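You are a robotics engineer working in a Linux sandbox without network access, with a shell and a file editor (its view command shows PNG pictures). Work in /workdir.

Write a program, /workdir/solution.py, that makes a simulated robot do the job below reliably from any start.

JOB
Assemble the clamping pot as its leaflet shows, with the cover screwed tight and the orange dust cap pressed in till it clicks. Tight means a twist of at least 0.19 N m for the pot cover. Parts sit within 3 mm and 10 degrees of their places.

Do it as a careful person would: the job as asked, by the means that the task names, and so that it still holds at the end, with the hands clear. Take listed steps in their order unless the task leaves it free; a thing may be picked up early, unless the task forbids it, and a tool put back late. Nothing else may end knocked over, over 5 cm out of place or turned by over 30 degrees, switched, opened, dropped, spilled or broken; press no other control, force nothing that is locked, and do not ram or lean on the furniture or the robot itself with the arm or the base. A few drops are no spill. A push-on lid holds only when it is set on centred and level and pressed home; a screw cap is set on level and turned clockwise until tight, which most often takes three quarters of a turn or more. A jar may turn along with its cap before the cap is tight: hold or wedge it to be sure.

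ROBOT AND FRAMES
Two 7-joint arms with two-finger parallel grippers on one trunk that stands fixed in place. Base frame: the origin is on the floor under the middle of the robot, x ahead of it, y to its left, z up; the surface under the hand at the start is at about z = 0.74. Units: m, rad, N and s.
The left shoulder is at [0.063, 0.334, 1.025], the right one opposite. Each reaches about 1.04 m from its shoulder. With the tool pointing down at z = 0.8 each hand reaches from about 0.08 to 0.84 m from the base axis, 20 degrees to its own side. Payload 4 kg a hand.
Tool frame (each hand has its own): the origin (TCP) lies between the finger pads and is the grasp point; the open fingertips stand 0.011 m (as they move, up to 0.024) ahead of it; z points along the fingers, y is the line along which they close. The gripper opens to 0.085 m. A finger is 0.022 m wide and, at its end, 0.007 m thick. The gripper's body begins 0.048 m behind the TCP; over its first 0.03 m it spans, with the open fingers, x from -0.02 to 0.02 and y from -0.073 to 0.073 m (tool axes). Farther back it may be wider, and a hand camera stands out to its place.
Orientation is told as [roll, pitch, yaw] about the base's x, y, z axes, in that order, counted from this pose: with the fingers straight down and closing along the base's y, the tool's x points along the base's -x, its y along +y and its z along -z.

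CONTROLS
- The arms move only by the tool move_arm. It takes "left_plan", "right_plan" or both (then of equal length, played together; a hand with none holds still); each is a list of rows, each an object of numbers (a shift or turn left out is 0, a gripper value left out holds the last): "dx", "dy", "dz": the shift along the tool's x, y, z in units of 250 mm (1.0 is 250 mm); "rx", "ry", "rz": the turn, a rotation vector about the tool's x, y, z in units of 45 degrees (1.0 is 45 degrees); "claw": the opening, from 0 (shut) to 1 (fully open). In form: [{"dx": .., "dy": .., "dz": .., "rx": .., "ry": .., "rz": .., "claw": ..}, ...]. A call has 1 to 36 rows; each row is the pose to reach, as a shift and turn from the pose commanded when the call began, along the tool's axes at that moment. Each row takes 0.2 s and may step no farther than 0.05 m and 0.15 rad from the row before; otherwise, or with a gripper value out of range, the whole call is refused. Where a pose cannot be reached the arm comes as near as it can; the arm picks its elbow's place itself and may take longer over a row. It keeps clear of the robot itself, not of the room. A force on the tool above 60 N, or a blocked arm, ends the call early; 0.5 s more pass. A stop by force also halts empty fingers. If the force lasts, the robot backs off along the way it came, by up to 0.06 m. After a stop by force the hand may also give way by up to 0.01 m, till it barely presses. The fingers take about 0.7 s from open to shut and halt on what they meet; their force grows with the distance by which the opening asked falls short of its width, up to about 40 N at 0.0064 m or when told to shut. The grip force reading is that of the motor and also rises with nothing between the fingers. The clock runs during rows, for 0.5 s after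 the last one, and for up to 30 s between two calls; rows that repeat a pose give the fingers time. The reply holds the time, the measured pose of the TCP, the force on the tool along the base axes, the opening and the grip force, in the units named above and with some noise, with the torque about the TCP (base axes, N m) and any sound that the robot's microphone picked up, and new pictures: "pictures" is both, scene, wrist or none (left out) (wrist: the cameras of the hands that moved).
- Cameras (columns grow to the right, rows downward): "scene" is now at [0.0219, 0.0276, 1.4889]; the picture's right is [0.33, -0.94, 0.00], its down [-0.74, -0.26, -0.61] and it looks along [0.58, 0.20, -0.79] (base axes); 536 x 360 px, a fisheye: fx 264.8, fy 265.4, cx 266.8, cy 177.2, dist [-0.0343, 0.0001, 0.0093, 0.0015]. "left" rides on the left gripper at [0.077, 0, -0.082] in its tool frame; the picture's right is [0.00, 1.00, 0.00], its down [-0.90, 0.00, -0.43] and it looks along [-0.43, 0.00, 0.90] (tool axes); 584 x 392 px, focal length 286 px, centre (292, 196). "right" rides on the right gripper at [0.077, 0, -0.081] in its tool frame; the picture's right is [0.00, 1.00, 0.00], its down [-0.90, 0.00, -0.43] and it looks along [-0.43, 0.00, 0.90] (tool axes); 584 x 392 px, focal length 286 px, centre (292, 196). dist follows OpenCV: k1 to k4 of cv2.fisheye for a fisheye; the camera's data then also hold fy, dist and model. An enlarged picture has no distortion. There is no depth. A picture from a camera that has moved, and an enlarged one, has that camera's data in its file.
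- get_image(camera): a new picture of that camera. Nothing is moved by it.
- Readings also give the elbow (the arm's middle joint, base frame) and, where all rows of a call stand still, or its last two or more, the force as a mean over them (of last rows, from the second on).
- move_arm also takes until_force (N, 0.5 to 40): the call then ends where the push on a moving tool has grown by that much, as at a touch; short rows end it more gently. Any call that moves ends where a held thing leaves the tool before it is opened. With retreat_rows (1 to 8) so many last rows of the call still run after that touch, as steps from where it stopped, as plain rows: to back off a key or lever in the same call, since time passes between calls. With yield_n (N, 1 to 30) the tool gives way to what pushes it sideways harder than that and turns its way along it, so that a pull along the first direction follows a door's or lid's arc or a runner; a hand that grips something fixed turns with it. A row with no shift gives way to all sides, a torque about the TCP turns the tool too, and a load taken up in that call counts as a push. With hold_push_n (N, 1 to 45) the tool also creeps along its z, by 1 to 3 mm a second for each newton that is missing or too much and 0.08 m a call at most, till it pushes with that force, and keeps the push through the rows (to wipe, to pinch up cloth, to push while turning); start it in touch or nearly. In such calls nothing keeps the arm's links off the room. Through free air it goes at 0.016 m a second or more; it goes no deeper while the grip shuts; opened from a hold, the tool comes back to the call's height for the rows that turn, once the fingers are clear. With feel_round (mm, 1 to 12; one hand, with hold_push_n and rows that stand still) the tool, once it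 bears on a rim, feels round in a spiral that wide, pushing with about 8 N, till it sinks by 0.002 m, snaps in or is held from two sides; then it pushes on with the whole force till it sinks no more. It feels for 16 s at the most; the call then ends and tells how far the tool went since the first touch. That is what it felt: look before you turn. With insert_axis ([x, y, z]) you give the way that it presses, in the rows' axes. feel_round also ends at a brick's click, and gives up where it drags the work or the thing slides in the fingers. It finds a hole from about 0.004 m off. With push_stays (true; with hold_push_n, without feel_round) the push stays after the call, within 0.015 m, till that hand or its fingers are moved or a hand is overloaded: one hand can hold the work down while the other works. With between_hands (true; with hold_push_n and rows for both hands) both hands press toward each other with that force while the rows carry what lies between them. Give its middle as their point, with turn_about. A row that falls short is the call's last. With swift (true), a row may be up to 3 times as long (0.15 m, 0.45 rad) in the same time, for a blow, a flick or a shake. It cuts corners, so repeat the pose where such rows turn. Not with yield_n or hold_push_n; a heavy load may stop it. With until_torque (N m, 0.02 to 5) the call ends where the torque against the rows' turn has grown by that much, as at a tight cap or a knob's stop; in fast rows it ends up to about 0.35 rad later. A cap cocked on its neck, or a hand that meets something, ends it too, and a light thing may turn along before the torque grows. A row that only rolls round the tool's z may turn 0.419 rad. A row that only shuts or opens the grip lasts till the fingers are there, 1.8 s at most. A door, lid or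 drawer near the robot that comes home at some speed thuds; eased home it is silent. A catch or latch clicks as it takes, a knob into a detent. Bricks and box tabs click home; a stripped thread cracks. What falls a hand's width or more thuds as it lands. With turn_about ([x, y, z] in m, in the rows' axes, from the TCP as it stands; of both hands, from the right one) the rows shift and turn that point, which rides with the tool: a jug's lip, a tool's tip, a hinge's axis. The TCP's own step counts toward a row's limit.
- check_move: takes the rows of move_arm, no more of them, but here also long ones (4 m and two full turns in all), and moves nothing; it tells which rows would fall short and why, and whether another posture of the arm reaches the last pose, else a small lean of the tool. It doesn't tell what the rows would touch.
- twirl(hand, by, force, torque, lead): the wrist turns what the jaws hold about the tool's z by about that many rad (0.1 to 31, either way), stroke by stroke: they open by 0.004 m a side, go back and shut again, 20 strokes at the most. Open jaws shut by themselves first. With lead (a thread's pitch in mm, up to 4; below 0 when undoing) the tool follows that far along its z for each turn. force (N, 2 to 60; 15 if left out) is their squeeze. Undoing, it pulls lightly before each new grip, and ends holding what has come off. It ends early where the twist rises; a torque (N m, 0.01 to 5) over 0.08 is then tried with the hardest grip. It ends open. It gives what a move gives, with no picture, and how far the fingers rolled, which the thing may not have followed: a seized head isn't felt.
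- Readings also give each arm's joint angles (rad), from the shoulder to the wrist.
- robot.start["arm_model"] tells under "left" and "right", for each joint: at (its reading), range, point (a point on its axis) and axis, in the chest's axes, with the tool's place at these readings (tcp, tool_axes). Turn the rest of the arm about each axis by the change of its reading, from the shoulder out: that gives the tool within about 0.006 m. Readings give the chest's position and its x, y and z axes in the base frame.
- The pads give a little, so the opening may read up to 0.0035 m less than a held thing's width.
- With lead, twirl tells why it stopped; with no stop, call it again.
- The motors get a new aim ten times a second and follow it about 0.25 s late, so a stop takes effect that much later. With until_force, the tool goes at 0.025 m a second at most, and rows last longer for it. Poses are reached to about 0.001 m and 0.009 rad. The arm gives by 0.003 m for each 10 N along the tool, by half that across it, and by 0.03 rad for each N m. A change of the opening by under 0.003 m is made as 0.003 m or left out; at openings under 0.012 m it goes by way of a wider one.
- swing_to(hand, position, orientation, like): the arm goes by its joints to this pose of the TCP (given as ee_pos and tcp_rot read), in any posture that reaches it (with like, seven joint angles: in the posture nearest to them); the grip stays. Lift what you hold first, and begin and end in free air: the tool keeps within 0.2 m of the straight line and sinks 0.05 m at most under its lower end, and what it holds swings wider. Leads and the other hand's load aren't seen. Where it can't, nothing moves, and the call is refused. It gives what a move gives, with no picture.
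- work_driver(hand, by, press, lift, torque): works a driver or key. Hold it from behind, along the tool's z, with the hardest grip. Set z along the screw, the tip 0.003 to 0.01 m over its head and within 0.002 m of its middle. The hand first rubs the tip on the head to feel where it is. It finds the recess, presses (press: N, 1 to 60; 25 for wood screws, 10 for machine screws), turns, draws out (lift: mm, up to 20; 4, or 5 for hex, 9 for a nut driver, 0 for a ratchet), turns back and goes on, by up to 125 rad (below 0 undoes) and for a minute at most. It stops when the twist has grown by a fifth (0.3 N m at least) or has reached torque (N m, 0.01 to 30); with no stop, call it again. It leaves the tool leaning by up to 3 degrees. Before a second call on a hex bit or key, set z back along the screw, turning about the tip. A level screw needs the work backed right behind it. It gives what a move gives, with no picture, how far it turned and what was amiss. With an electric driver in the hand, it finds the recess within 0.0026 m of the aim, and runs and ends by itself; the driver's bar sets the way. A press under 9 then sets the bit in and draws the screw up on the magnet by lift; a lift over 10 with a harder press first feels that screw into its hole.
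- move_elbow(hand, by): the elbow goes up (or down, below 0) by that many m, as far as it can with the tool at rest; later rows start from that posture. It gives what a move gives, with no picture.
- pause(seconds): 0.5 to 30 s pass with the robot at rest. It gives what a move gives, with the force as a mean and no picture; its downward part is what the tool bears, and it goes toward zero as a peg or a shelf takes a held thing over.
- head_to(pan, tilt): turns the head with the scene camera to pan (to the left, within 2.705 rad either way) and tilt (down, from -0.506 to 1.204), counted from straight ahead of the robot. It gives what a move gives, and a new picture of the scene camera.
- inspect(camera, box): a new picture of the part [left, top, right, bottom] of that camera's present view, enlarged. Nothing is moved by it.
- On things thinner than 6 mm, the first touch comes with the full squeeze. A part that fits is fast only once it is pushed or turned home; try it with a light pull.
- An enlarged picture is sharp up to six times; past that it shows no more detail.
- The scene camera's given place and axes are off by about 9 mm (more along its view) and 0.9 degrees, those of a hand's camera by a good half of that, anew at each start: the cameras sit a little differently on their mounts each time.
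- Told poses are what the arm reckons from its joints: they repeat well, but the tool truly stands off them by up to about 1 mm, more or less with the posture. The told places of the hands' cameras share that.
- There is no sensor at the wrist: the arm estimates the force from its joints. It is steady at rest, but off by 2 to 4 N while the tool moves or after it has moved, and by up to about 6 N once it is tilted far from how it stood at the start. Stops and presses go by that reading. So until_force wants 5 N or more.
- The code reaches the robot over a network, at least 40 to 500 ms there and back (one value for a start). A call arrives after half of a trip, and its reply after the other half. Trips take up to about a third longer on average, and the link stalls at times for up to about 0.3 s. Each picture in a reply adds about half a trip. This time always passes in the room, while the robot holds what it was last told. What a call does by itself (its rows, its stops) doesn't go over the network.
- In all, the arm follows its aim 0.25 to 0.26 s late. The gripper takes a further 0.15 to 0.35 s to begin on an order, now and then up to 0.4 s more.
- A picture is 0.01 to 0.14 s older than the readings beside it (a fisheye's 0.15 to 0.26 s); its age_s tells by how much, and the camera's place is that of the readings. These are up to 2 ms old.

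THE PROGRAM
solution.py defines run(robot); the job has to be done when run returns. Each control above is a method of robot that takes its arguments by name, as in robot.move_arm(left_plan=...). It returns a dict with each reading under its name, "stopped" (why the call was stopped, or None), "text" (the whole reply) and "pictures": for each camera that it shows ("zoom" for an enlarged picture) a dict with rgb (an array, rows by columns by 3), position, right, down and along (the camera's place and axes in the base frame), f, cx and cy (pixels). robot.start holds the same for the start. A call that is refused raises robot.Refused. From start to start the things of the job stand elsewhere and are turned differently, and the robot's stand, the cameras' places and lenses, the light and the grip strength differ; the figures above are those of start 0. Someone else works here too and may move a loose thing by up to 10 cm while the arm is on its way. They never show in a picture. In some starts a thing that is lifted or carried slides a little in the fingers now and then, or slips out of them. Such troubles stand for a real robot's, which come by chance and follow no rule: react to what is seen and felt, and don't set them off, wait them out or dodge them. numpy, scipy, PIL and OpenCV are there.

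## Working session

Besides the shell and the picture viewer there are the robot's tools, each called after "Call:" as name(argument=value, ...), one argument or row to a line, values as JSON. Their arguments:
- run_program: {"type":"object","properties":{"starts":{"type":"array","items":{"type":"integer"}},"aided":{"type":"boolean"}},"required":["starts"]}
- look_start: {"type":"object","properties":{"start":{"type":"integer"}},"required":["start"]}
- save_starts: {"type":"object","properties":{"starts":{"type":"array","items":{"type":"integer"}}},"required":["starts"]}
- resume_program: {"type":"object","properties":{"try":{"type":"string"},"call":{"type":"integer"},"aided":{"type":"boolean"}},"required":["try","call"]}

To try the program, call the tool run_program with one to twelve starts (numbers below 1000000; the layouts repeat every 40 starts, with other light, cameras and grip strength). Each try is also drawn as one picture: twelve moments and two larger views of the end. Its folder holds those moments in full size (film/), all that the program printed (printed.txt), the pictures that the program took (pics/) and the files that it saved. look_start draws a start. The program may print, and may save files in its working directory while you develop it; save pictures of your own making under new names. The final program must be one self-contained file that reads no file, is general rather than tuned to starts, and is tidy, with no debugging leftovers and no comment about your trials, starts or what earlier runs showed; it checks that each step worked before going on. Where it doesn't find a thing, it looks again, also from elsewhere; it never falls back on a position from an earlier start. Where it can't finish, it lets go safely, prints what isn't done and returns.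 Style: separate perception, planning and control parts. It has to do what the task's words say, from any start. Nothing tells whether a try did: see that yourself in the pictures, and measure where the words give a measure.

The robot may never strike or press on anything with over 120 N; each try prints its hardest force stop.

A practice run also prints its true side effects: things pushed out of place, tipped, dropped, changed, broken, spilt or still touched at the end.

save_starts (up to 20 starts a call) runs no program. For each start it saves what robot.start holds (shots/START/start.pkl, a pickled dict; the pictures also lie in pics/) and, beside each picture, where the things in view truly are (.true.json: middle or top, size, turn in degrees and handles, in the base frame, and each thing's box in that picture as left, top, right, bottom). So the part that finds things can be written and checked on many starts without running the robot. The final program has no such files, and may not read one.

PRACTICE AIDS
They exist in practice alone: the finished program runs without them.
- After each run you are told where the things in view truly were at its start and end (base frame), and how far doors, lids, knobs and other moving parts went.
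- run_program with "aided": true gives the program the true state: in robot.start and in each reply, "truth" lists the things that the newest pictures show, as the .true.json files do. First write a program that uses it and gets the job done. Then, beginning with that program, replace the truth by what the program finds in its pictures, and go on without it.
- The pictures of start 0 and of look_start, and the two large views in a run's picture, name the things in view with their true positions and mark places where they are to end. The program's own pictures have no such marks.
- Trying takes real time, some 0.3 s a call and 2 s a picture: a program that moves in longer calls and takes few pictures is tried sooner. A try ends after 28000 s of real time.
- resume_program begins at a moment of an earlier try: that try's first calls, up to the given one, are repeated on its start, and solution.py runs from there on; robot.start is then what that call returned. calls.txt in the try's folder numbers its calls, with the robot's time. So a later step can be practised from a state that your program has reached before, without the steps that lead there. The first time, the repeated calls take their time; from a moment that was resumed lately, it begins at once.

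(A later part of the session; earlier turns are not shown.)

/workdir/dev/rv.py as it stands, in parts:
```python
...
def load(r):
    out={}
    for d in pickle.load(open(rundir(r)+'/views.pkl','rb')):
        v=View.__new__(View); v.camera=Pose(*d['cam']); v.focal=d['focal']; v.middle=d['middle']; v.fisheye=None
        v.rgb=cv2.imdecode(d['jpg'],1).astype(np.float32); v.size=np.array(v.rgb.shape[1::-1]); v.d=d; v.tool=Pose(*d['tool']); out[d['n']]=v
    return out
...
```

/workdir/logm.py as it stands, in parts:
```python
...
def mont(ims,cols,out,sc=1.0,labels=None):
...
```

Call:
run_program(
  starts=[265,266,267,268,269,270,271,272,273,274,275,276],
)

```text
start 265: the program ran to its end; ended at 791 s after 391 calls; force stops 0; side effects: none; picture: runs/071_start265/film.png
truly, at the start (base frame, m): die spring middle [0.788, 0.071, 0.746], turned 90.0 degrees; die spring middle [0.713, 0.296, 0.759], turned -129.0 degrees; die spring middle [0.59, 0.227, 0.759], turned -114.0 degrees; die spring middle [0.533, 0.208, 0.759], turned -165.0 degrees; pot piston middle [0.556, 0.281, 0.756], turned 104.0 degrees; ball cage middle [0.539, 0.077, 0.753], turned -152.0 degrees; steel ball middle [0.679, 0.288, 0.754], turned 76.0 degrees; steel ball middle [0.767, 0.179, 0.754], turned -105.0 degrees; steel ball middle [0.54, 0.154, 0.754], turned 44.0 degrees; pot cover middle [0.692, -0.273, 0.783], turned -159.0 degrees; dust cap middle [0.551, -0.283, 0.759], turned 45.0 degrees; pot kit board middle [0.62, -0.03, 0.75], turned -90.0 degrees; clamping pot base middle [0.65, -0.03, 0.772], turned -90.0 degrees; sliding jaw middle [0.71, 0.478, 0.751], turned 92.0 degrees; fixed jaw middle [0.71, 0.542, 0.751], turned 92.0 degrees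; clamping knob middle [0.797, 0.458, 0.758], turned -90.0 degrees
truly, at the end (base frame, m): die spring middle [0.635, -0.045, 0.772], turned -89.0 degrees; die spring middle [0.666, -0.015, 0.772], turned -64.0 degrees; die spring middle [0.636, -0.015, 0.772], turned 174.0 degrees; pot piston middle [0.65, -0.03, 0.791], turned 104.0 degrees; ball cage middle [0.65, -0.029, 0.799], turned 150.0 degrees; steel ball middle [0.64, -0.047, 0.804], turned 69.0 degrees; steel ball middle [0.64, -0.012, 0.804], turned -149.0 degrees; steel ball middle [0.671, -0.03, 0.804], turned 42.0 degrees; pot cover middle [0.65, -0.03, 0.795], turned -160.0 degrees; dust cap middle [0.65, -0.03, 0.835], turned 45.0 degrees
Done: find the base on its board.
Setback: the spring doesn't look as it did from above
Done: put the four springs into the base.
Done: put the piston on the post.
Done: put the cage on the piston.
Done: put the three balls into the cage.
Done: screw the cover tight.
Done: press the dust cap in.

start 266: the program ran to its end; ended at 674 s after 329 calls; force stops 0; side effects: none; picture: runs/071_start266/film.png
truly, at the start (base frame, m): die spring middle [0.664, 0.181, 0.759], turned 81.0 degrees; die spring middle [0.671, 0.367, 0.751], turned -137.0 degrees; die spring middle [0.836, 0.171, 0.751], turned -127.0 degrees; die spring middle [0.837, 0.26, 0.751], turned -172.0 degrees; pot piston middle [0.634, 0.244, 0.756], turned -99.0 degrees; ball cage middle [0.74, 0.367, 0.752], turned 58.0 degrees; steel ball middle [0.561, 0.091, 0.754], turned 119.0 degrees; steel ball middle [0.692, 0.179, 0.766], turned 146.0 degrees; steel ball middle [0.624, 0.326, 0.754], turned 116.0 degrees; pot cover middle [0.73, -0.232, 0.783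], turned -35.0 degrees; dust cap middle [0.535, -0.104, 0.759], turned -12.0 degrees; sliding jaw middle [0.76, 0.528, 0.751], turned 92.0 degrees; pot kit board middle [0.67, 0.02, 0.75], turned -90.0 degrees
truly, at the end (base frame, m): die spring middle [0.715, 0.035, 0.772], turned 131.0 degrees; die spring middle [0.715, 0.005, 0.772], turned -176.0 degrees; die spring middle [0.685, 0.035, 0.772], turned -157.0 degrees; die spring middle [0.685, 0.005, 0.772], turned -132.0 degrees; pot piston middle [0.7, 0.02, 0.791], turned -109.0 degrees; ball cage middle [0.701, 0.02, 0.799], turned 30.0 degrees; steel ball middle [0.691, 0.037, 0.804], turned 119.0 degrees; steel ball middle [0.721, 0.02, 0.804], turned 135.0 degrees; steel ball middle [0.691, 0.002, 0.804], turned 96.0 degrees; pot cover middle [0.7, 0.02, 0.795], turned -30.0 degrees; dust cap middle [0.7, 0.02, 0.834], turned -2.0 degrees
Done: find the base on its board.
Done: put the four springs into the base.
Done: put the piston on the post.
Done: put the cage on the piston.
Done: put the three balls into the cage.
Done: screw the cover tight.
Done: press the dust cap in.

start 267: the program ran to its end; ended at 654 s after 328 calls; force stops 0; side effects: none; picture: runs/071_start267/film.png
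truly, at the start (base frame, m): die spring middle [0.411, 0.082, 0.759], turned -113.0 degrees; die spring middle [0.664, 0.006, 0.759], turned 41.0 degrees; die spring middle [0.511, -0.039, 0.759], turned 79.0 degrees; die spring middle [0.625, 0.231, 0.751], turned -16.0 degrees; pot piston middle [0.652, 0.166, 0.756], turned -32.0 degrees; ball cage middle [0.473, 0.223, 0.751], turned 105.0 degrees; steel ball middle [0.422, 0.122, 0.754], turned -124.0 degrees; steel ball middle [0.608, 0.035, 0.766], turned 101.0 degrees; steel ball middle [0.675, 0.068, 0.746], turned -102.0 degrees; pot cover middle [0.393, -0.247, 0.783], turned -118.0 degrees; dust cap middle [0.416, -0.354, 0.759], turned -145.0 degrees; clamping pot base middle [0.55, -0.13, 0.772], turned -90.0 degrees; pot kit board middle [0.52, -0.13, 0.75], turned -90.0 degrees; leaflet middle [0.843, -0.243, 0.873], turned -99.0 degrees; sliding jaw middle [0.61, 0.378, 0.751], turned 92.0 degrees
truly, at the end (base frame, m): die spring middle [0.535, -0.145, 0.772], turned -33.0 degrees; die spring middle [0.536, -0.115, 0.772], turned 32.0 degrees; die spring middle [0.565, -0.115, 0.772], turned 158.0 degrees; die spring middle [0.565, -0.146, 0.772], turned -47.0 degrees; pot piston middle [0.55, -0.13, 0.791], turned -32.0 degrees; ball cage middle [0.55, -0.13, 0.799], turned 151.0 degrees; steel ball middle [0.54, -0.148, 0.804], turned -125.0 degrees; steel ball middle [0.57, -0.13, 0.804], turned 104.0 degrees; steel ball middle [0.54, -0.113, 0.804], turned -105.0 degrees; pot cover middle [0.55, -0.13, 0.795], turned -119.0 degrees; dust cap middle [0.55, -0.13, 0.834], turned -146.0 degrees; fixed jaw middle [0.61, 0.442, 0.751], turned 92.0 degrees; sliding jaw middle [0.61, 0.378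, 0.751], turned 92.0 degrees
Done: find the base on its board.
Done: put the four springs into the base.
Done: put the piston on the post.
Done: put the cage on the piston.
Done: put the three balls into the cage.
Done: screw the cover tight.
Done: press the dust cap in.

start 268: the program ran to its end; ended at 648 s after 330 calls; force stops 0; side effects: none; picture: runs/071_start268/film.png
truly, at the start (base frame, m): die spring middle [0.677, 0.139, 0.751], turned -165.0 degrees; die spring middle [0.625, 0.26, 0.759], turned 154.0 degrees; die spring middle [0.49, 0.304, 0.759], turned 168.0 degrees; die spring middle [0.511, 0.25, 0.759], turned -77.0 degrees; pot piston middle [0.562, 0.389, 0.748], turned 151.0 degrees; ball cage middle [0.46, 0.165, 0.753], turned -70.0 degrees; steel ball middle [0.593, 0.33, 0.754], turned 6.0 degrees; steel ball middle [0.522, 0.245, 0.754], turned 1.0 degrees; steel ball middle [0.513, 0.105, 0.754], turned 157.0 degrees; pot cover middle [0.458, -0.19, 0.783], turned -35.0 degrees; dust cap middle [0.359, -0.123, 0.754], turned 38.0 degrees; clamping pot base middle [0.55, 0.02, 0.772], turned -90.0 degrees; pot kit board middle [0.52, 0.02, 0.75], turned -90.0 degrees; sliding jaw middle [0.61, 0.528, 0.751], turned 92.0 degrees; clamping knob middle [0.697, 0.508, 0.758], turned -90.0 degrees; fixed jaw middle [0.61, 0.592, 0.751], turned 92.0 degrees
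truly, at the end (base frame, m): die spring middle [0.565, 0.035, 0.772], turned -126.0 degrees; die spring middle [0.535, 0.006, 0.772], turned -166.0 degrees; die spring middle [0.565, 0.004, 0.772], turned 127.0 degrees; die spring middle [0.535, 0.035, 0.772], turned -98.0 degrees; pot piston middle [0.55, 0.02, 0.791], turned 75.0 degrees; ball cage middle [0.549, 0.02, 0.799], turned -91.0 degrees; steel ball middle [0.539, 0.003, 0.804], turned 32.0 degrees; steel ball middle [0.54, 0.038, 0.804], turned -44.0 degrees; steel ball middle [0.57, 0.02, 0.804], turned 154.0 degrees; pot cover middle [0.55, 0.02, 0.795], turned -35.0 degrees; dust cap middle [0.55, 0.02, 0.834], turned 44.0 degrees; fixed jaw middle [0.61, 0.592, 0.751], turned 92.0 degrees; sliding jaw middle [0.61, 0.528, 0.751], turned 92.0 degrees
Done: find the base on its board.
Done: put the four springs into the base.
Done: put the piston on the post.
Done: put the cage on the piston.
Done: put the three balls into the cage.
Done: screw the cover tight.
Done: press the dust cap in.

start 269: the program ran to its end; ended at 802 s after 369 calls; force stops 0; side effects: none; picture: runs/071_start269/film.png
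truly, at the start (base frame, m): die spring middle [0.434, 0.2, 0.759], turned 36.0 degrees; die spring middle [0.42, 0.238, 0.759], turned -41.0 degrees; die spring middle [0.594, 0.322, 0.746], turned 179.0 degrees; die spring middle [0.552, 0.293, 0.759], turned -150.0 degrees; pot piston middle [0.656, 0.321, 0.754], turned 108.0 degrees; ball cage middle [0.477, 0.135, 0.753], turned 96.0 degrees; steel ball middle [0.634, 0.104, 0.754], turned 76.0 degrees; steel ball middle [0.493, 0.27, 0.754], turned 102.0 degrees; steel ball middle [0.408, 0.107, 0.754], turned 159.0 degrees; pot cover middle [0.567, -0.147, 0.783], turned -109.0 degrees; dust cap middle [0.476, -0.212, 0.761], turned -79.0 degrees; clamping pot base middle [0.55, -0.03, 0.772], turned -90.0 degrees; pot kit board middle [0.52, -0.03, 0.75], turned -90.0 degrees; sliding jaw middle [0.61, 0.478, 0.751], turned 92.0 degrees; clamping knob middle [0.697, 0.458, 0.758], turned -90.0 degrees; fixed jaw middle [0.61, 0.542, 0.751], turned 92.0 degrees
truly, at the end (base frame, m): die spring middle [0.566, -0.015, 0.772], turned 96.0 degrees; die spring middle [0.535, -0.015, 0.772], turned -61.0 degrees; die spring middle [0.565, -0.045, 0.772], turned -97.0 degrees; die spring middle [0.535, -0.044, 0.772], turned -100.0 degrees; pot piston middle [0.55, -0.03, 0.791], turned 34.0 degrees; ball cage middle [0.55, -0.031, 0.799], turned 31.0 degrees; steel ball middle [0.571, -0.03, 0.804], turned 74.0 degrees; steel ball middle [0.54, -0.048, 0.804], turned 103.0 degrees; steel ball middle [0.54, -0.013, 0.804], turned 160.0 degrees; pot cover middle [0.55, -0.03, 0.795], turned -108.0 degrees; dust cap middle [0.55, -0.03, 0.835], turned -68.0 degrees; fixed jaw middle [0.61, 0.542, 0.751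], turned 92.0 degrees; sliding jaw middle [0.61, 0.478, 0.751], turned 92.0 degrees
Done: find the base on its board.
Done: put the four springs into the base.
Done: put the piston on the post.
Done: put the cage on the piston.
Done: put the three balls into the cage.
Done: screw the cover tight.
Done: press the dust cap in.

start 270: the program ran to its end; ended at 673 s after 329 calls; force stops 0; side effects: none; picture: runs/071_start270/film.png
truly, at the start (base frame, m): die spring middle [0.665, 0.079, 0.759], turned -29.0 degrees; die spring middle [0.423, 0.162, 0.759], turned -127.0 degrees; die spring middle [0.446, 0.254, 0.759], turned 44.0 degrees; die spring middle [0.503, 0.283, 0.751], turned -92.0 degrees; pot piston middle [0.503, 0.206, 0.756], turned 0.0 degrees; ball cage middle [0.652, 0.191, 0.753], turned 5.0 degrees; steel ball middle [0.656, 0.136, 0.754], turned -156.0 degrees; steel ball middle [0.453, 0.144, 0.754], turned 79.0 degrees; steel ball middle [0.597, 0.127, 0.766], turned -170.0 degrees; pot cover middle [0.512, -0.309, 0.783], turned 78.0 degrees; dust cap middle [0.583, -0.225, 0.759], turned 71.0 degrees; clamping pot base middle [0.55, -0.08, 0.772], turned -90.0 degrees; pot kit board middle [0.52, -0.08, 0.75], turned -90.0 degrees; leaflet middle [0.835, -0.231, 0.873], turned -90.0 degrees; sliding jaw middle [0.61, 0.428, 0.751], turned 92.0 degrees; clamping knob middle [0.697, 0.408, 0.758], turned -90.0 degrees
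truly, at the end (base frame, m): die spring middle [0.566, -0.066, 0.772], turned 29.0 degrees; die spring middle [0.535, -0.065, 0.772], turned -139.0 degrees; die spring middle [0.536, -0.095, 0.772], turned 102.0 degrees; die spring middle [0.565, -0.096, 0.772], turned -131.0 degrees; pot piston middle [0.55, -0.08, 0.791], turned -1.0 degrees; ball cage middle [0.55, -0.081, 0.799], turned 30.0 degrees; steel ball middle [0.54, -0.098, 0.804], turned -156.0 degrees; steel ball middle [0.54, -0.063, 0.804], turned 78.0 degrees; steel ball middle [0.571, -0.081, 0.804], turned -172.0 degrees; pot cover middle [0.55, -0.08, 0.795], turned 77.0 degrees; dust cap middle [0.55, -0.08, 0.835], turned 71.0 degrees; fixed jaw middle [0.61, 0.492, 0.751], turned 92.0 degrees; sliding jaw middle [0.61, 0.428, 0.751], turned 92.0 degrees
Done: find the base on its board.
Done: put the four springs into the base.
Done: put the piston on the post.
Done: put the cage on the piston.
Done: put the three balls into the cage.
Done: screw the cover tight.
Done: press the dust cap in.

start 271: the program ran to its end; ended at 812 s after 388 calls; force stops 0; side effects: none; picture: runs/071_start271/film.png
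truly, at the start (base frame, m): die spring middle [0.587, 0.061, 0.759], turned 28.0 degrees; die spring middle [0.835, 0.189, 0.751], turned 32.0 degrees; die spring middle [0.584, 0.165, 0.759], turned 17.0 degrees; die spring middle [0.719, 0.227, 0.759], turned -83.0 degrees; pot piston middle [0.76, 0.285, 0.753], turned 122.0 degrees; ball cage middle [0.662, 0.029, 0.753], turned 128.0 degrees; steel ball middle [0.635, 0.09, 0.754], turned 174.0 degrees; steel ball middle [0.831, 0.102, 0.746], turned -122.0 degrees; steel ball middle [0.757, 0.145, 0.766], turned -37.0 degrees; pot cover middle [0.756, -0.2, 0.783], turned 114.0 degrees; dust cap middle [0.533, -0.286, 0.759], turned 33.0 degrees; pot kit board middle [0.67, -0.08, 0.75], turned -90.0 degrees; clamping pot base middle [0.7, -0.08, 0.772], turned -90.0 degrees
truly, at the end (base frame, m): die spring middle [0.716, -0.065, 0.772], turned 27.0 degrees; die spring middle [0.685, -0.095, 0.772], turned 41.0 degrees; die spring middle [0.685, -0.065, 0.772], turned -63.0 degrees; die spring middle [0.715, -0.095, 0.772], turned -115.0 degrees; pot piston middle [0.7, -0.08, 0.791], turned 51.0 degrees; ball cage middle [0.7, -0.079, 0.799], turned 150.0 degrees; steel ball middle [0.721, -0.08, 0.804], turned 162.0 degrees; steel ball middle [0.69, -0.062, 0.804], turned -124.0 degrees; steel ball middle [0.69, -0.097, 0.804], turned -39.0 degrees; pot cover middle [0.7, -0.08, 0.795], turned 113.0 degrees; dust cap middle [0.7, -0.08, 0.835], turned 33.0 degrees
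Done: find the base on its board.
Done: put the four springs into the base.
Done: put the piston on the post.
Done: put the cage on the piston.
Done: put the three balls into the cage.
Done: screw the cover tight.
Done: press the dust cap in.

start 272: the program ran to its end; ended at 695 s after 344 calls; force stops 0; side effects: none; picture: runs/071_start272/film.png
truly, at the start (base frame, m): die spring middle [0.586, 0.006, 0.759], turned -165.0 degrees; die spring middle [0.737, 0.015, 0.751], turned 50.0 degrees; die spring middle [0.58, 0.281, 0.751], turned -81.0 degrees; die spring middle [0.68, -0.002, 0.759], turned 77.0 degrees; pot piston middle [0.54, 0.135, 0.756], turned -179.0 degrees; ball cage middle [0.52, 0.247, 0.753], turned -162.0 degrees; steel ball middle [0.734, 0.108, 0.746], turned -176.0 degrees; steel ball middle [0.645, 0.002, 0.754], turned -26.0 degrees; steel ball middle [0.452, 0.182, 0.754], turned 1.0 degrees; pot cover middle [0.587, -0.295, 0.783], turned 25.0 degrees; dust cap middle [0.447, -0.223, 0.759], turned 98.0 degrees; clamping pot base middle [0.6, -0.08, 0.772], turned -90.0 degrees; pot kit board middle [0.57, -0.08, 0.75], turned -90.0 degrees; leaflet middle [0.85, -0.281, 0.873], turned -93.0 degrees; sliding jaw middle [0.66, 0.428, 0.751], turned 92.0 degrees; clamping knob middle [0.747, 0.408, 0.758], turned -90.0 degrees
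truly, at the end (base frame, m): die spring middle [0.615, -0.065, 0.772], turned -96.0 degrees; die spring middle [0.585, -0.095, 0.772], turned 118.0 degrees; die spring middle [0.615, -0.095, 0.772], turned -94.0 degrees; die spring middle [0.585, -0.065, 0.772], turned 65.0 degrees; pot piston middle [0.6, -0.08, 0.791], turned -179.0 degrees; ball cage middle [0.6, -0.079, 0.799], turned 150.0 degrees; steel ball middle [0.59, -0.062, 0.804], turned 131.0 degrees; steel ball middle [0.62, -0.08, 0.804], turned -21.0 degrees; steel ball middle [0.59, -0.097, 0.804], turned 0.0 degrees; pot cover middle [0.6, -0.08, 0.795], turned 25.0 degrees; dust cap middle [0.6, -0.08, 0.834], turned 98.0 degrees; fixed jaw middle [0.66, 0.492, 0.751], turned 92.0 degrees
Done: find the base on its board.
Setback: the part slipped out of the fingers
Done: put the four springs into the base.
Done: put the piston on the post.
Done: put the cage on the piston.
Done: put the three balls into the cage.
Done: screw the cover tight.
Done: press the dust cap in.

start 273: the program ran to its end; ended at 760 s after 371 calls; force stops 0; side effects: none; picture: runs/071_start273/film.png
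truly, at the start (base frame, m): die spring middle [0.746, 0.198, 0.759], turned -128.0 degrees; die spring middle [0.623, 0.314, 0.751], turned -164.0 degrees; die spring middle [0.782, 0.233, 0.751], turned 33.0 degrees; die spring middle [0.686, 0.33, 0.746], turned 176.0 degrees; pot piston middle [0.552, 0.311, 0.756], turned 14.0 degrees; ball cage middle [0.506, 0.112, 0.753], turned 83.0 degrees; steel ball middle [0.73, 0.132, 0.754], turned -25.0 degrees; steel ball middle [0.604, 0.221, 0.754], turned -44.0 degrees; steel ball middle [0.562, 0.212, 0.754], turned 63.0 degrees; pot cover middle [0.686, -0.255, 0.783], turned -5.0 degrees; dust cap middle [0.612, -0.144, 0.759], turned 140.0 degrees; clamping pot base middle [0.65, -0.03, 0.772], turned -90.0 degrees; pot kit board middle [0.62, -0.03, 0.75], turned -90.0 degrees; leaflet middle [0.935, -0.163, 0.873], turned -83.0 degrees
truly, at the end (base frame, m): die spring middle [0.665, -0.015, 0.772], turned -78.0 degrees; die spring middle [0.635, -0.045, 0.772], turned -115.0 degrees; die spring middle [0.635, -0.015, 0.772], turned 3.0 degrees; die spring middle [0.665, -0.045, 0.772], turned 105.0 degrees; pot piston middle [0.65, -0.03, 0.791], turned -57.0 degrees; ball cage middle [0.65, -0.029, 0.799], turned 29.0 degrees; steel ball middle [0.64, -0.011, 0.804], turned -45.0 degrees; steel ball middle [0.64, -0.046, 0.804], turned 62.0 degrees; pot cover middle [0.65, -0.03, 0.795], turned -6.0 degrees; dust cap middle [0.65, -0.03, 0.835], turned 140.0 degrees
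Done: find the base on its board.
Done: put the four springs into the base.
Done: put the piston on the post.
Done: put the cage on the piston.
Done: put the three balls into the cage.
Done: screw the cover tight.
Done: press the dust cap in.

start 274: the program ran to its end; ended at 769 s after 369 calls; force stops 0; side effects: none; picture: runs/071_start274/film.png
truly, at the start (base frame, m): die spring middle [0.667, 0.113, 0.759], turned -58.0 degrees; die spring middle [0.588, 0.03, 0.759], turned 128.0 degrees; die spring middle [0.5, -0.009, 0.759], turned -178.0 degrees; die spring middle [0.734, 0.282, 0.751], turned -123.0 degrees; pot piston middle [0.609, 0.252, 0.756], turned -155.0 degrees; ball cage middle [0.761, 0.206, 0.753], turned -22.0 degrees; steel ball middle [0.553, 0.06, 0.754], turned -84.0 degrees; steel ball middle [0.531, 0.236, 0.754], turned 135.0 degrees; steel ball middle [0.696, 0.402, 0.746], turned 0.0 degrees; pot cover middle [0.649, -0.368, 0.783], turned 47.0 degrees; dust cap middle [0.528, -0.229, 0.759], turned -139.0 degrees; pot kit board middle [0.62, -0.08, 0.75], turned -90.0 degrees; clamping pot base middle [0.65, -0.08, 0.772], turned -90.0 degrees; sliding jaw middle [0.71, 0.428, 0.751], turned 92.0 degrees
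truly, at the end (base frame, m): die spring middle [0.635, -0.094, 0.772], turned -63.0 degrees; die spring middle [0.665, -0.065, 0.772], turned 138.0 degrees; die spring middle [0.635, -0.065, 0.772], turned 102.0 degrees; die spring middle [0.665, -0.096, 0.772], turned -164.0 degrees; pot piston middle [0.65, -0.08, 0.791], turned -105.0 degrees; ball cage middle [0.65, -0.081, 0.799], turned -90.0 degrees; steel ball middle [0.671, -0.081, 0.804], turned -80.0 degrees; steel ball middle [0.64, -0.063, 0.804], turned 135.0 degrees; steel ball middle [0.64, -0.098, 0.804], turned -78.0 degrees; pot cover middle [0.65, -0.08, 0.795], turned 56.0 degrees; dust cap middle [0.65, -0.08, 0.834], turned -139.0 degrees
Done: find the base on its board.
Done: put the four springs into the base.
Done: put the piston on the post.
Done: put the cage on the piston.
Done: put the three balls into the cage.
Done: screw the cover tight.
Done: press the dust cap in.

start 275: the program ran to its end; ended at 943 s after 415 calls; force stops 0; side effects: none; picture: runs/071_start275/film.png
truly, at the start (base frame, m): die spring middle [0.739, 0.139, 0.759], turned 126.0 degrees; die spring middle [0.604, 0.145, 0.759], turned 14.0 degrees; die spring middle [0.731, 0.108, 0.759], turned 54.0 degrees; die spring middle [0.739, 0.227, 0.759], turned -65.0 degrees; pot piston middle [0.654, 0.251, 0.756], turned 8.0 degrees; ball cage middle [0.55, 0.028, 0.753], turned -103.0 degrees; steel ball middle [0.779, 0.184, 0.746], turned 95.0 degrees; steel ball middle [0.768, 0.22, 0.754], turned -47.0 degrees; steel ball middle [0.561, 0.244, 0.754], turned -52.0 degrees; pot cover middle [0.665, -0.209, 0.783], turned 23.0 degrees; dust cap middle [0.451, -0.179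, 0.754], turned 105.0 degrees; pot kit board middle [0.62, -0.08, 0.75], turned -90.0 degrees; clamping pot base middle [0.65, -0.08, 0.772], turned -90.0 degrees; sliding jaw middle [0.71, 0.428, 0.751], turned 92.0 degrees; fixed jaw middle [0.71, 0.492, 0.751], turned 92.0 degrees
truly, at the end (base frame, m): die spring middle [0.636, -0.095, 0.772], turned 165.0 degrees; die spring middle [0.635, -0.065, 0.772], turned -5.0 degrees; die spring middle [0.666, -0.066, 0.772], turned 92.0 degrees; die spring middle [0.665, -0.096, 0.772], turned -94.0 degrees; pot piston middle [0.65, -0.08, 0.791], turned 58.0 degrees; ball cage middle [0.65, -0.08, 0.799], turned -90.0 degrees; steel ball middle [0.671, -0.08, 0.804], turned 85.0 degrees; steel ball middle [0.641, -0.098, 0.804], turned -11.0 degrees; steel ball middle [0.64, -0.063, 0.804], turned -62.0 degrees; pot cover middle [0.65, -0.08, 0.795], turned 23.0 degrees; dust cap middle [0.65, -0.08, 0.835], turned 149.0 degrees
Done: find the base on its board.
Done: put the four springs into the base.
Done: put the piston on the post.
Done: put the cage on the piston.
Setback: the fingers closed to 2 mm on the ball
Done: put the three balls into the cage.
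Done: screw the cover tight.
Done: press the dust cap in.

start 276: the program ran to its end; ended at 788 s after 363 calls; force stops 0; side effects: none; picture: runs/071_start276/film.png
truly, at the start (base frame, m): die spring middle [0.444, 0.188, 0.759], turned -44.0 degrees; die spring middle [0.501, 0.044, 0.759], turned 41.0 degrees; die spring middle [0.577, -0.018, 0.759], turned -67.0 degrees; die spring middle [0.417, -0.011, 0.759], turned -120.0 degrees; pot piston middle [0.414, 0.1, 0.756], turned 159.0 degrees; ball cage middle [0.663, 0.037, 0.753], turned -21.0 degrees; steel ball middle [0.449, -0.002, 0.754], turned -55.0 degrees; steel ball middle [0.686, -0.047, 0.746], turned -27.0 degrees; steel ball middle [0.667, 0.025, 0.765], turned -144.0 degrees; pot cover middle [0.61, -0.257, 0.783], turned -71.0 degrees; dust cap middle [0.5, -0.238, 0.759], turned 173.0 degrees; clamping pot base middle [0.55, -0.13, 0.772], turned -90.0 degrees; pot kit board middle [0.52, -0.13, 0.75], turned -90.0 degrees; sliding jaw middle [0.61, 0.378, 0.751], turned 92.0 degrees; clamping knob middle [0.697, 0.358, 0.758], turned -90.0 degrees; leaflet middle [0.801, -0.297, 0.873], turned -92.0 degrees
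truly, at the end (base frame, m): die spring middle [0.565, -0.146, 0.772], turned -74.0 degrees; die spring middle [0.535, -0.145, 0.772], turned 112.0 degrees; die spring middle [0.565, -0.116, 0.772], turned -97.0 degrees; die spring middle [0.536, -0.115, 0.772], turned -119.0 degrees; pot piston middle [0.55, -0.13, 0.791], turned 155.0 degrees; ball cage middle [0.55, -0.13, 0.799], turned -90.0 degrees; steel ball middle [0.541, -0.113, 0.804], turned -55.0 degrees; steel ball middle [0.541, -0.148, 0.804], turned -27.0 degrees; steel ball middle [0.571, -0.13, 0.804], turned -132.0 degrees; pot cover middle [0.55, -0.13, 0.795], turned -71.0 degrees; dust cap middle [0.55, -0.13, 0.835], turned 174.0 degrees; fixed jaw middle [0.61, 0.442, 0.751], turned 92.0 degrees; sliding jaw middle [0.61, 0.378, 0.751], turned 92.0 degrees
Done: find the base on its board.
Done: put the four springs into the base.
Setback: the part slipped out of the fingers
Done: put the piston on the post.
Done: put the cage on the piston.
Done: put the three balls into the cage.
Done: screw the cover tight.
Done: press the dust cap in.
```

```bash
cd /workdir; for s in 265 273; do ls runs/071_start$s/pics | grep -c png; ls runs/071_start$s/pics | tail -4; grep -n twirl runs/071_start$s/calls.txt; done; cat logm.py
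```

```text
80
428_zoom.json
428_zoom.png
438_zoom.json
438_zoom.png
352:352 670.5 s twirl
353:353 721.9 s twirl
77
407_zoom.json
407_zoom.png
417_zoom.json
417_zoom.png
331:331 638.1 s twirl
332:332 691.9 s twirl
import sys,pickle,cv2,numpy as np
def mont(ims,cols,out,sc=1.0,labels=None):
    o=[]
    for k,im in enumerate(ims):
        im=cv2.resize(im,None,fx=sc,fy=sc,interpolation=cv2.INTER_CUBIC if sc>1 else cv2.INTER_AREA)
        if labels: cv2.putText(im,str(labels[k]),(3,12),0,0.45,(0,255,255),1)
        o.append(im)
    h=max(i.shape[0] for i in o); w=max(i.shape[1] for i in o)
    rows=(len(o)+cols-1)//cols
    M=np.zeros((rows*h,cols*w,3),np.uint8)
    for k,i in enumerate(o):
        M[(k//cols)*h:(k//cols)*h+i.shape[0],(k%cols)*w:(k%cols)*w+i.shape[1]]=i
    cv2.imwrite(out,M)
def bgr(pic): return cv2.cvtColor(np.ascontiguousarray(pic['rgb']),cv2.COLOR_RGB2BGR)
if __name__=='__main__':
    L=dict(pickle.load(open(sys.argv[1]+'/log.pkl','rb')))
    tags=sys.argv[4:]
    mont([cv2.rotate(bgr(list(L[t]['pictures'].values())[0]),cv2.ROTATE_180) for t in tags],int(sys.argv[2]),'v/a.png',float(sys.argv[3]),tags)
```

```bash
cd /workdir && python - <<'E'
import glob,json,cv2,numpy as np
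from logm import mont
ims=[];lab=[]
for s,base in ((265,[.65,-.03,.79]),(273,[.65,-.03,.79])):
    sel=[]
    for f in sorted(glob.glob(f'runs/071_start{s}/pics/*_zoom.json')):
        d=json.load(open(f)); p=np.array(d['position']); a=np.array(d['along']); v=np.array(base)-p
        if v@a/np.linalg.norm(v)>.99 and a[2]<-.8 and .17<np.linalg.norm(v)<.3: sel.append(f)
    sel=sel[-11:]+[sorted(glob.glob(f'runs/071_start{s}/pics/*_zoom.json'))[-1]]
    for f in sel: ims.append(cv2.imread(f[:-4]+'png')); lab.append(f'{s} '+f[-13:-10])
mont(ims,6,'v/a.png',.38,lab)
E
```

```text
(no output)
```

View /workdir/v/a.png

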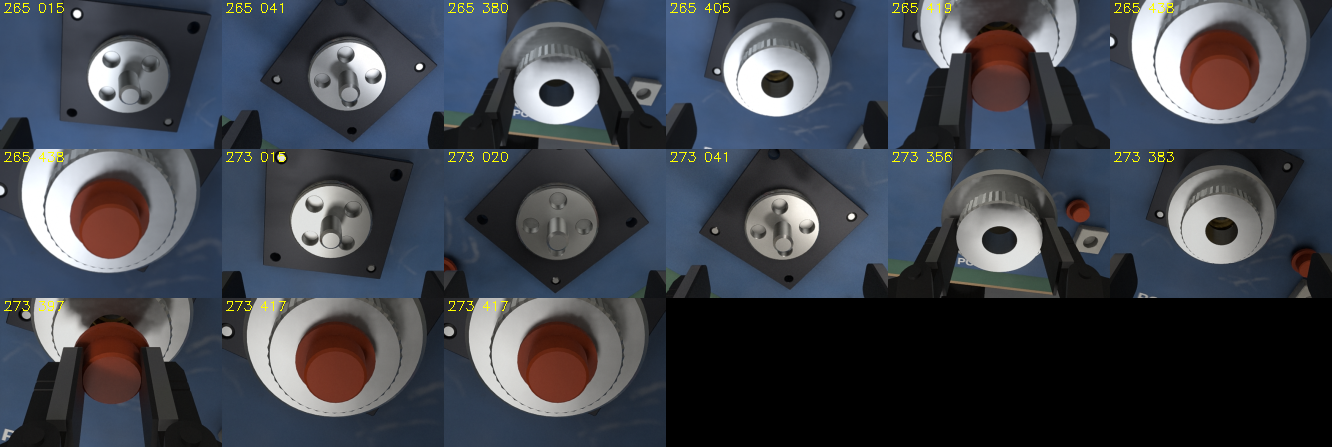

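```bash
cd /workdir && python - <<'E'
import glob,json,cv2,numpy as np
from logm import mont
ims=[];lab=[]
for s,base in ((265,[.65,-.03,.79]),(273,[.65,-.03,.79])):
    sel=[]
    for f in sorted(glob.glob(f'runs/071_start{s}/pics/*_zoom.json')):
        d=json.load(open(f)); p=np.array(d['position']); v=np.array(base)-p
        if np.hypot(*v[:2])<.03 and .16<-v[2]<.28 and int(f[-13:-10])>60: sel.append(f)
    for f in sel[:12]: ims.append(cv2.imread(f[:-4]+'png')); lab.append(f'{s} '+f[-13:-10])
mont(ims,6,'v/a.png',.38,lab)
E
```

```text
(no output)
```

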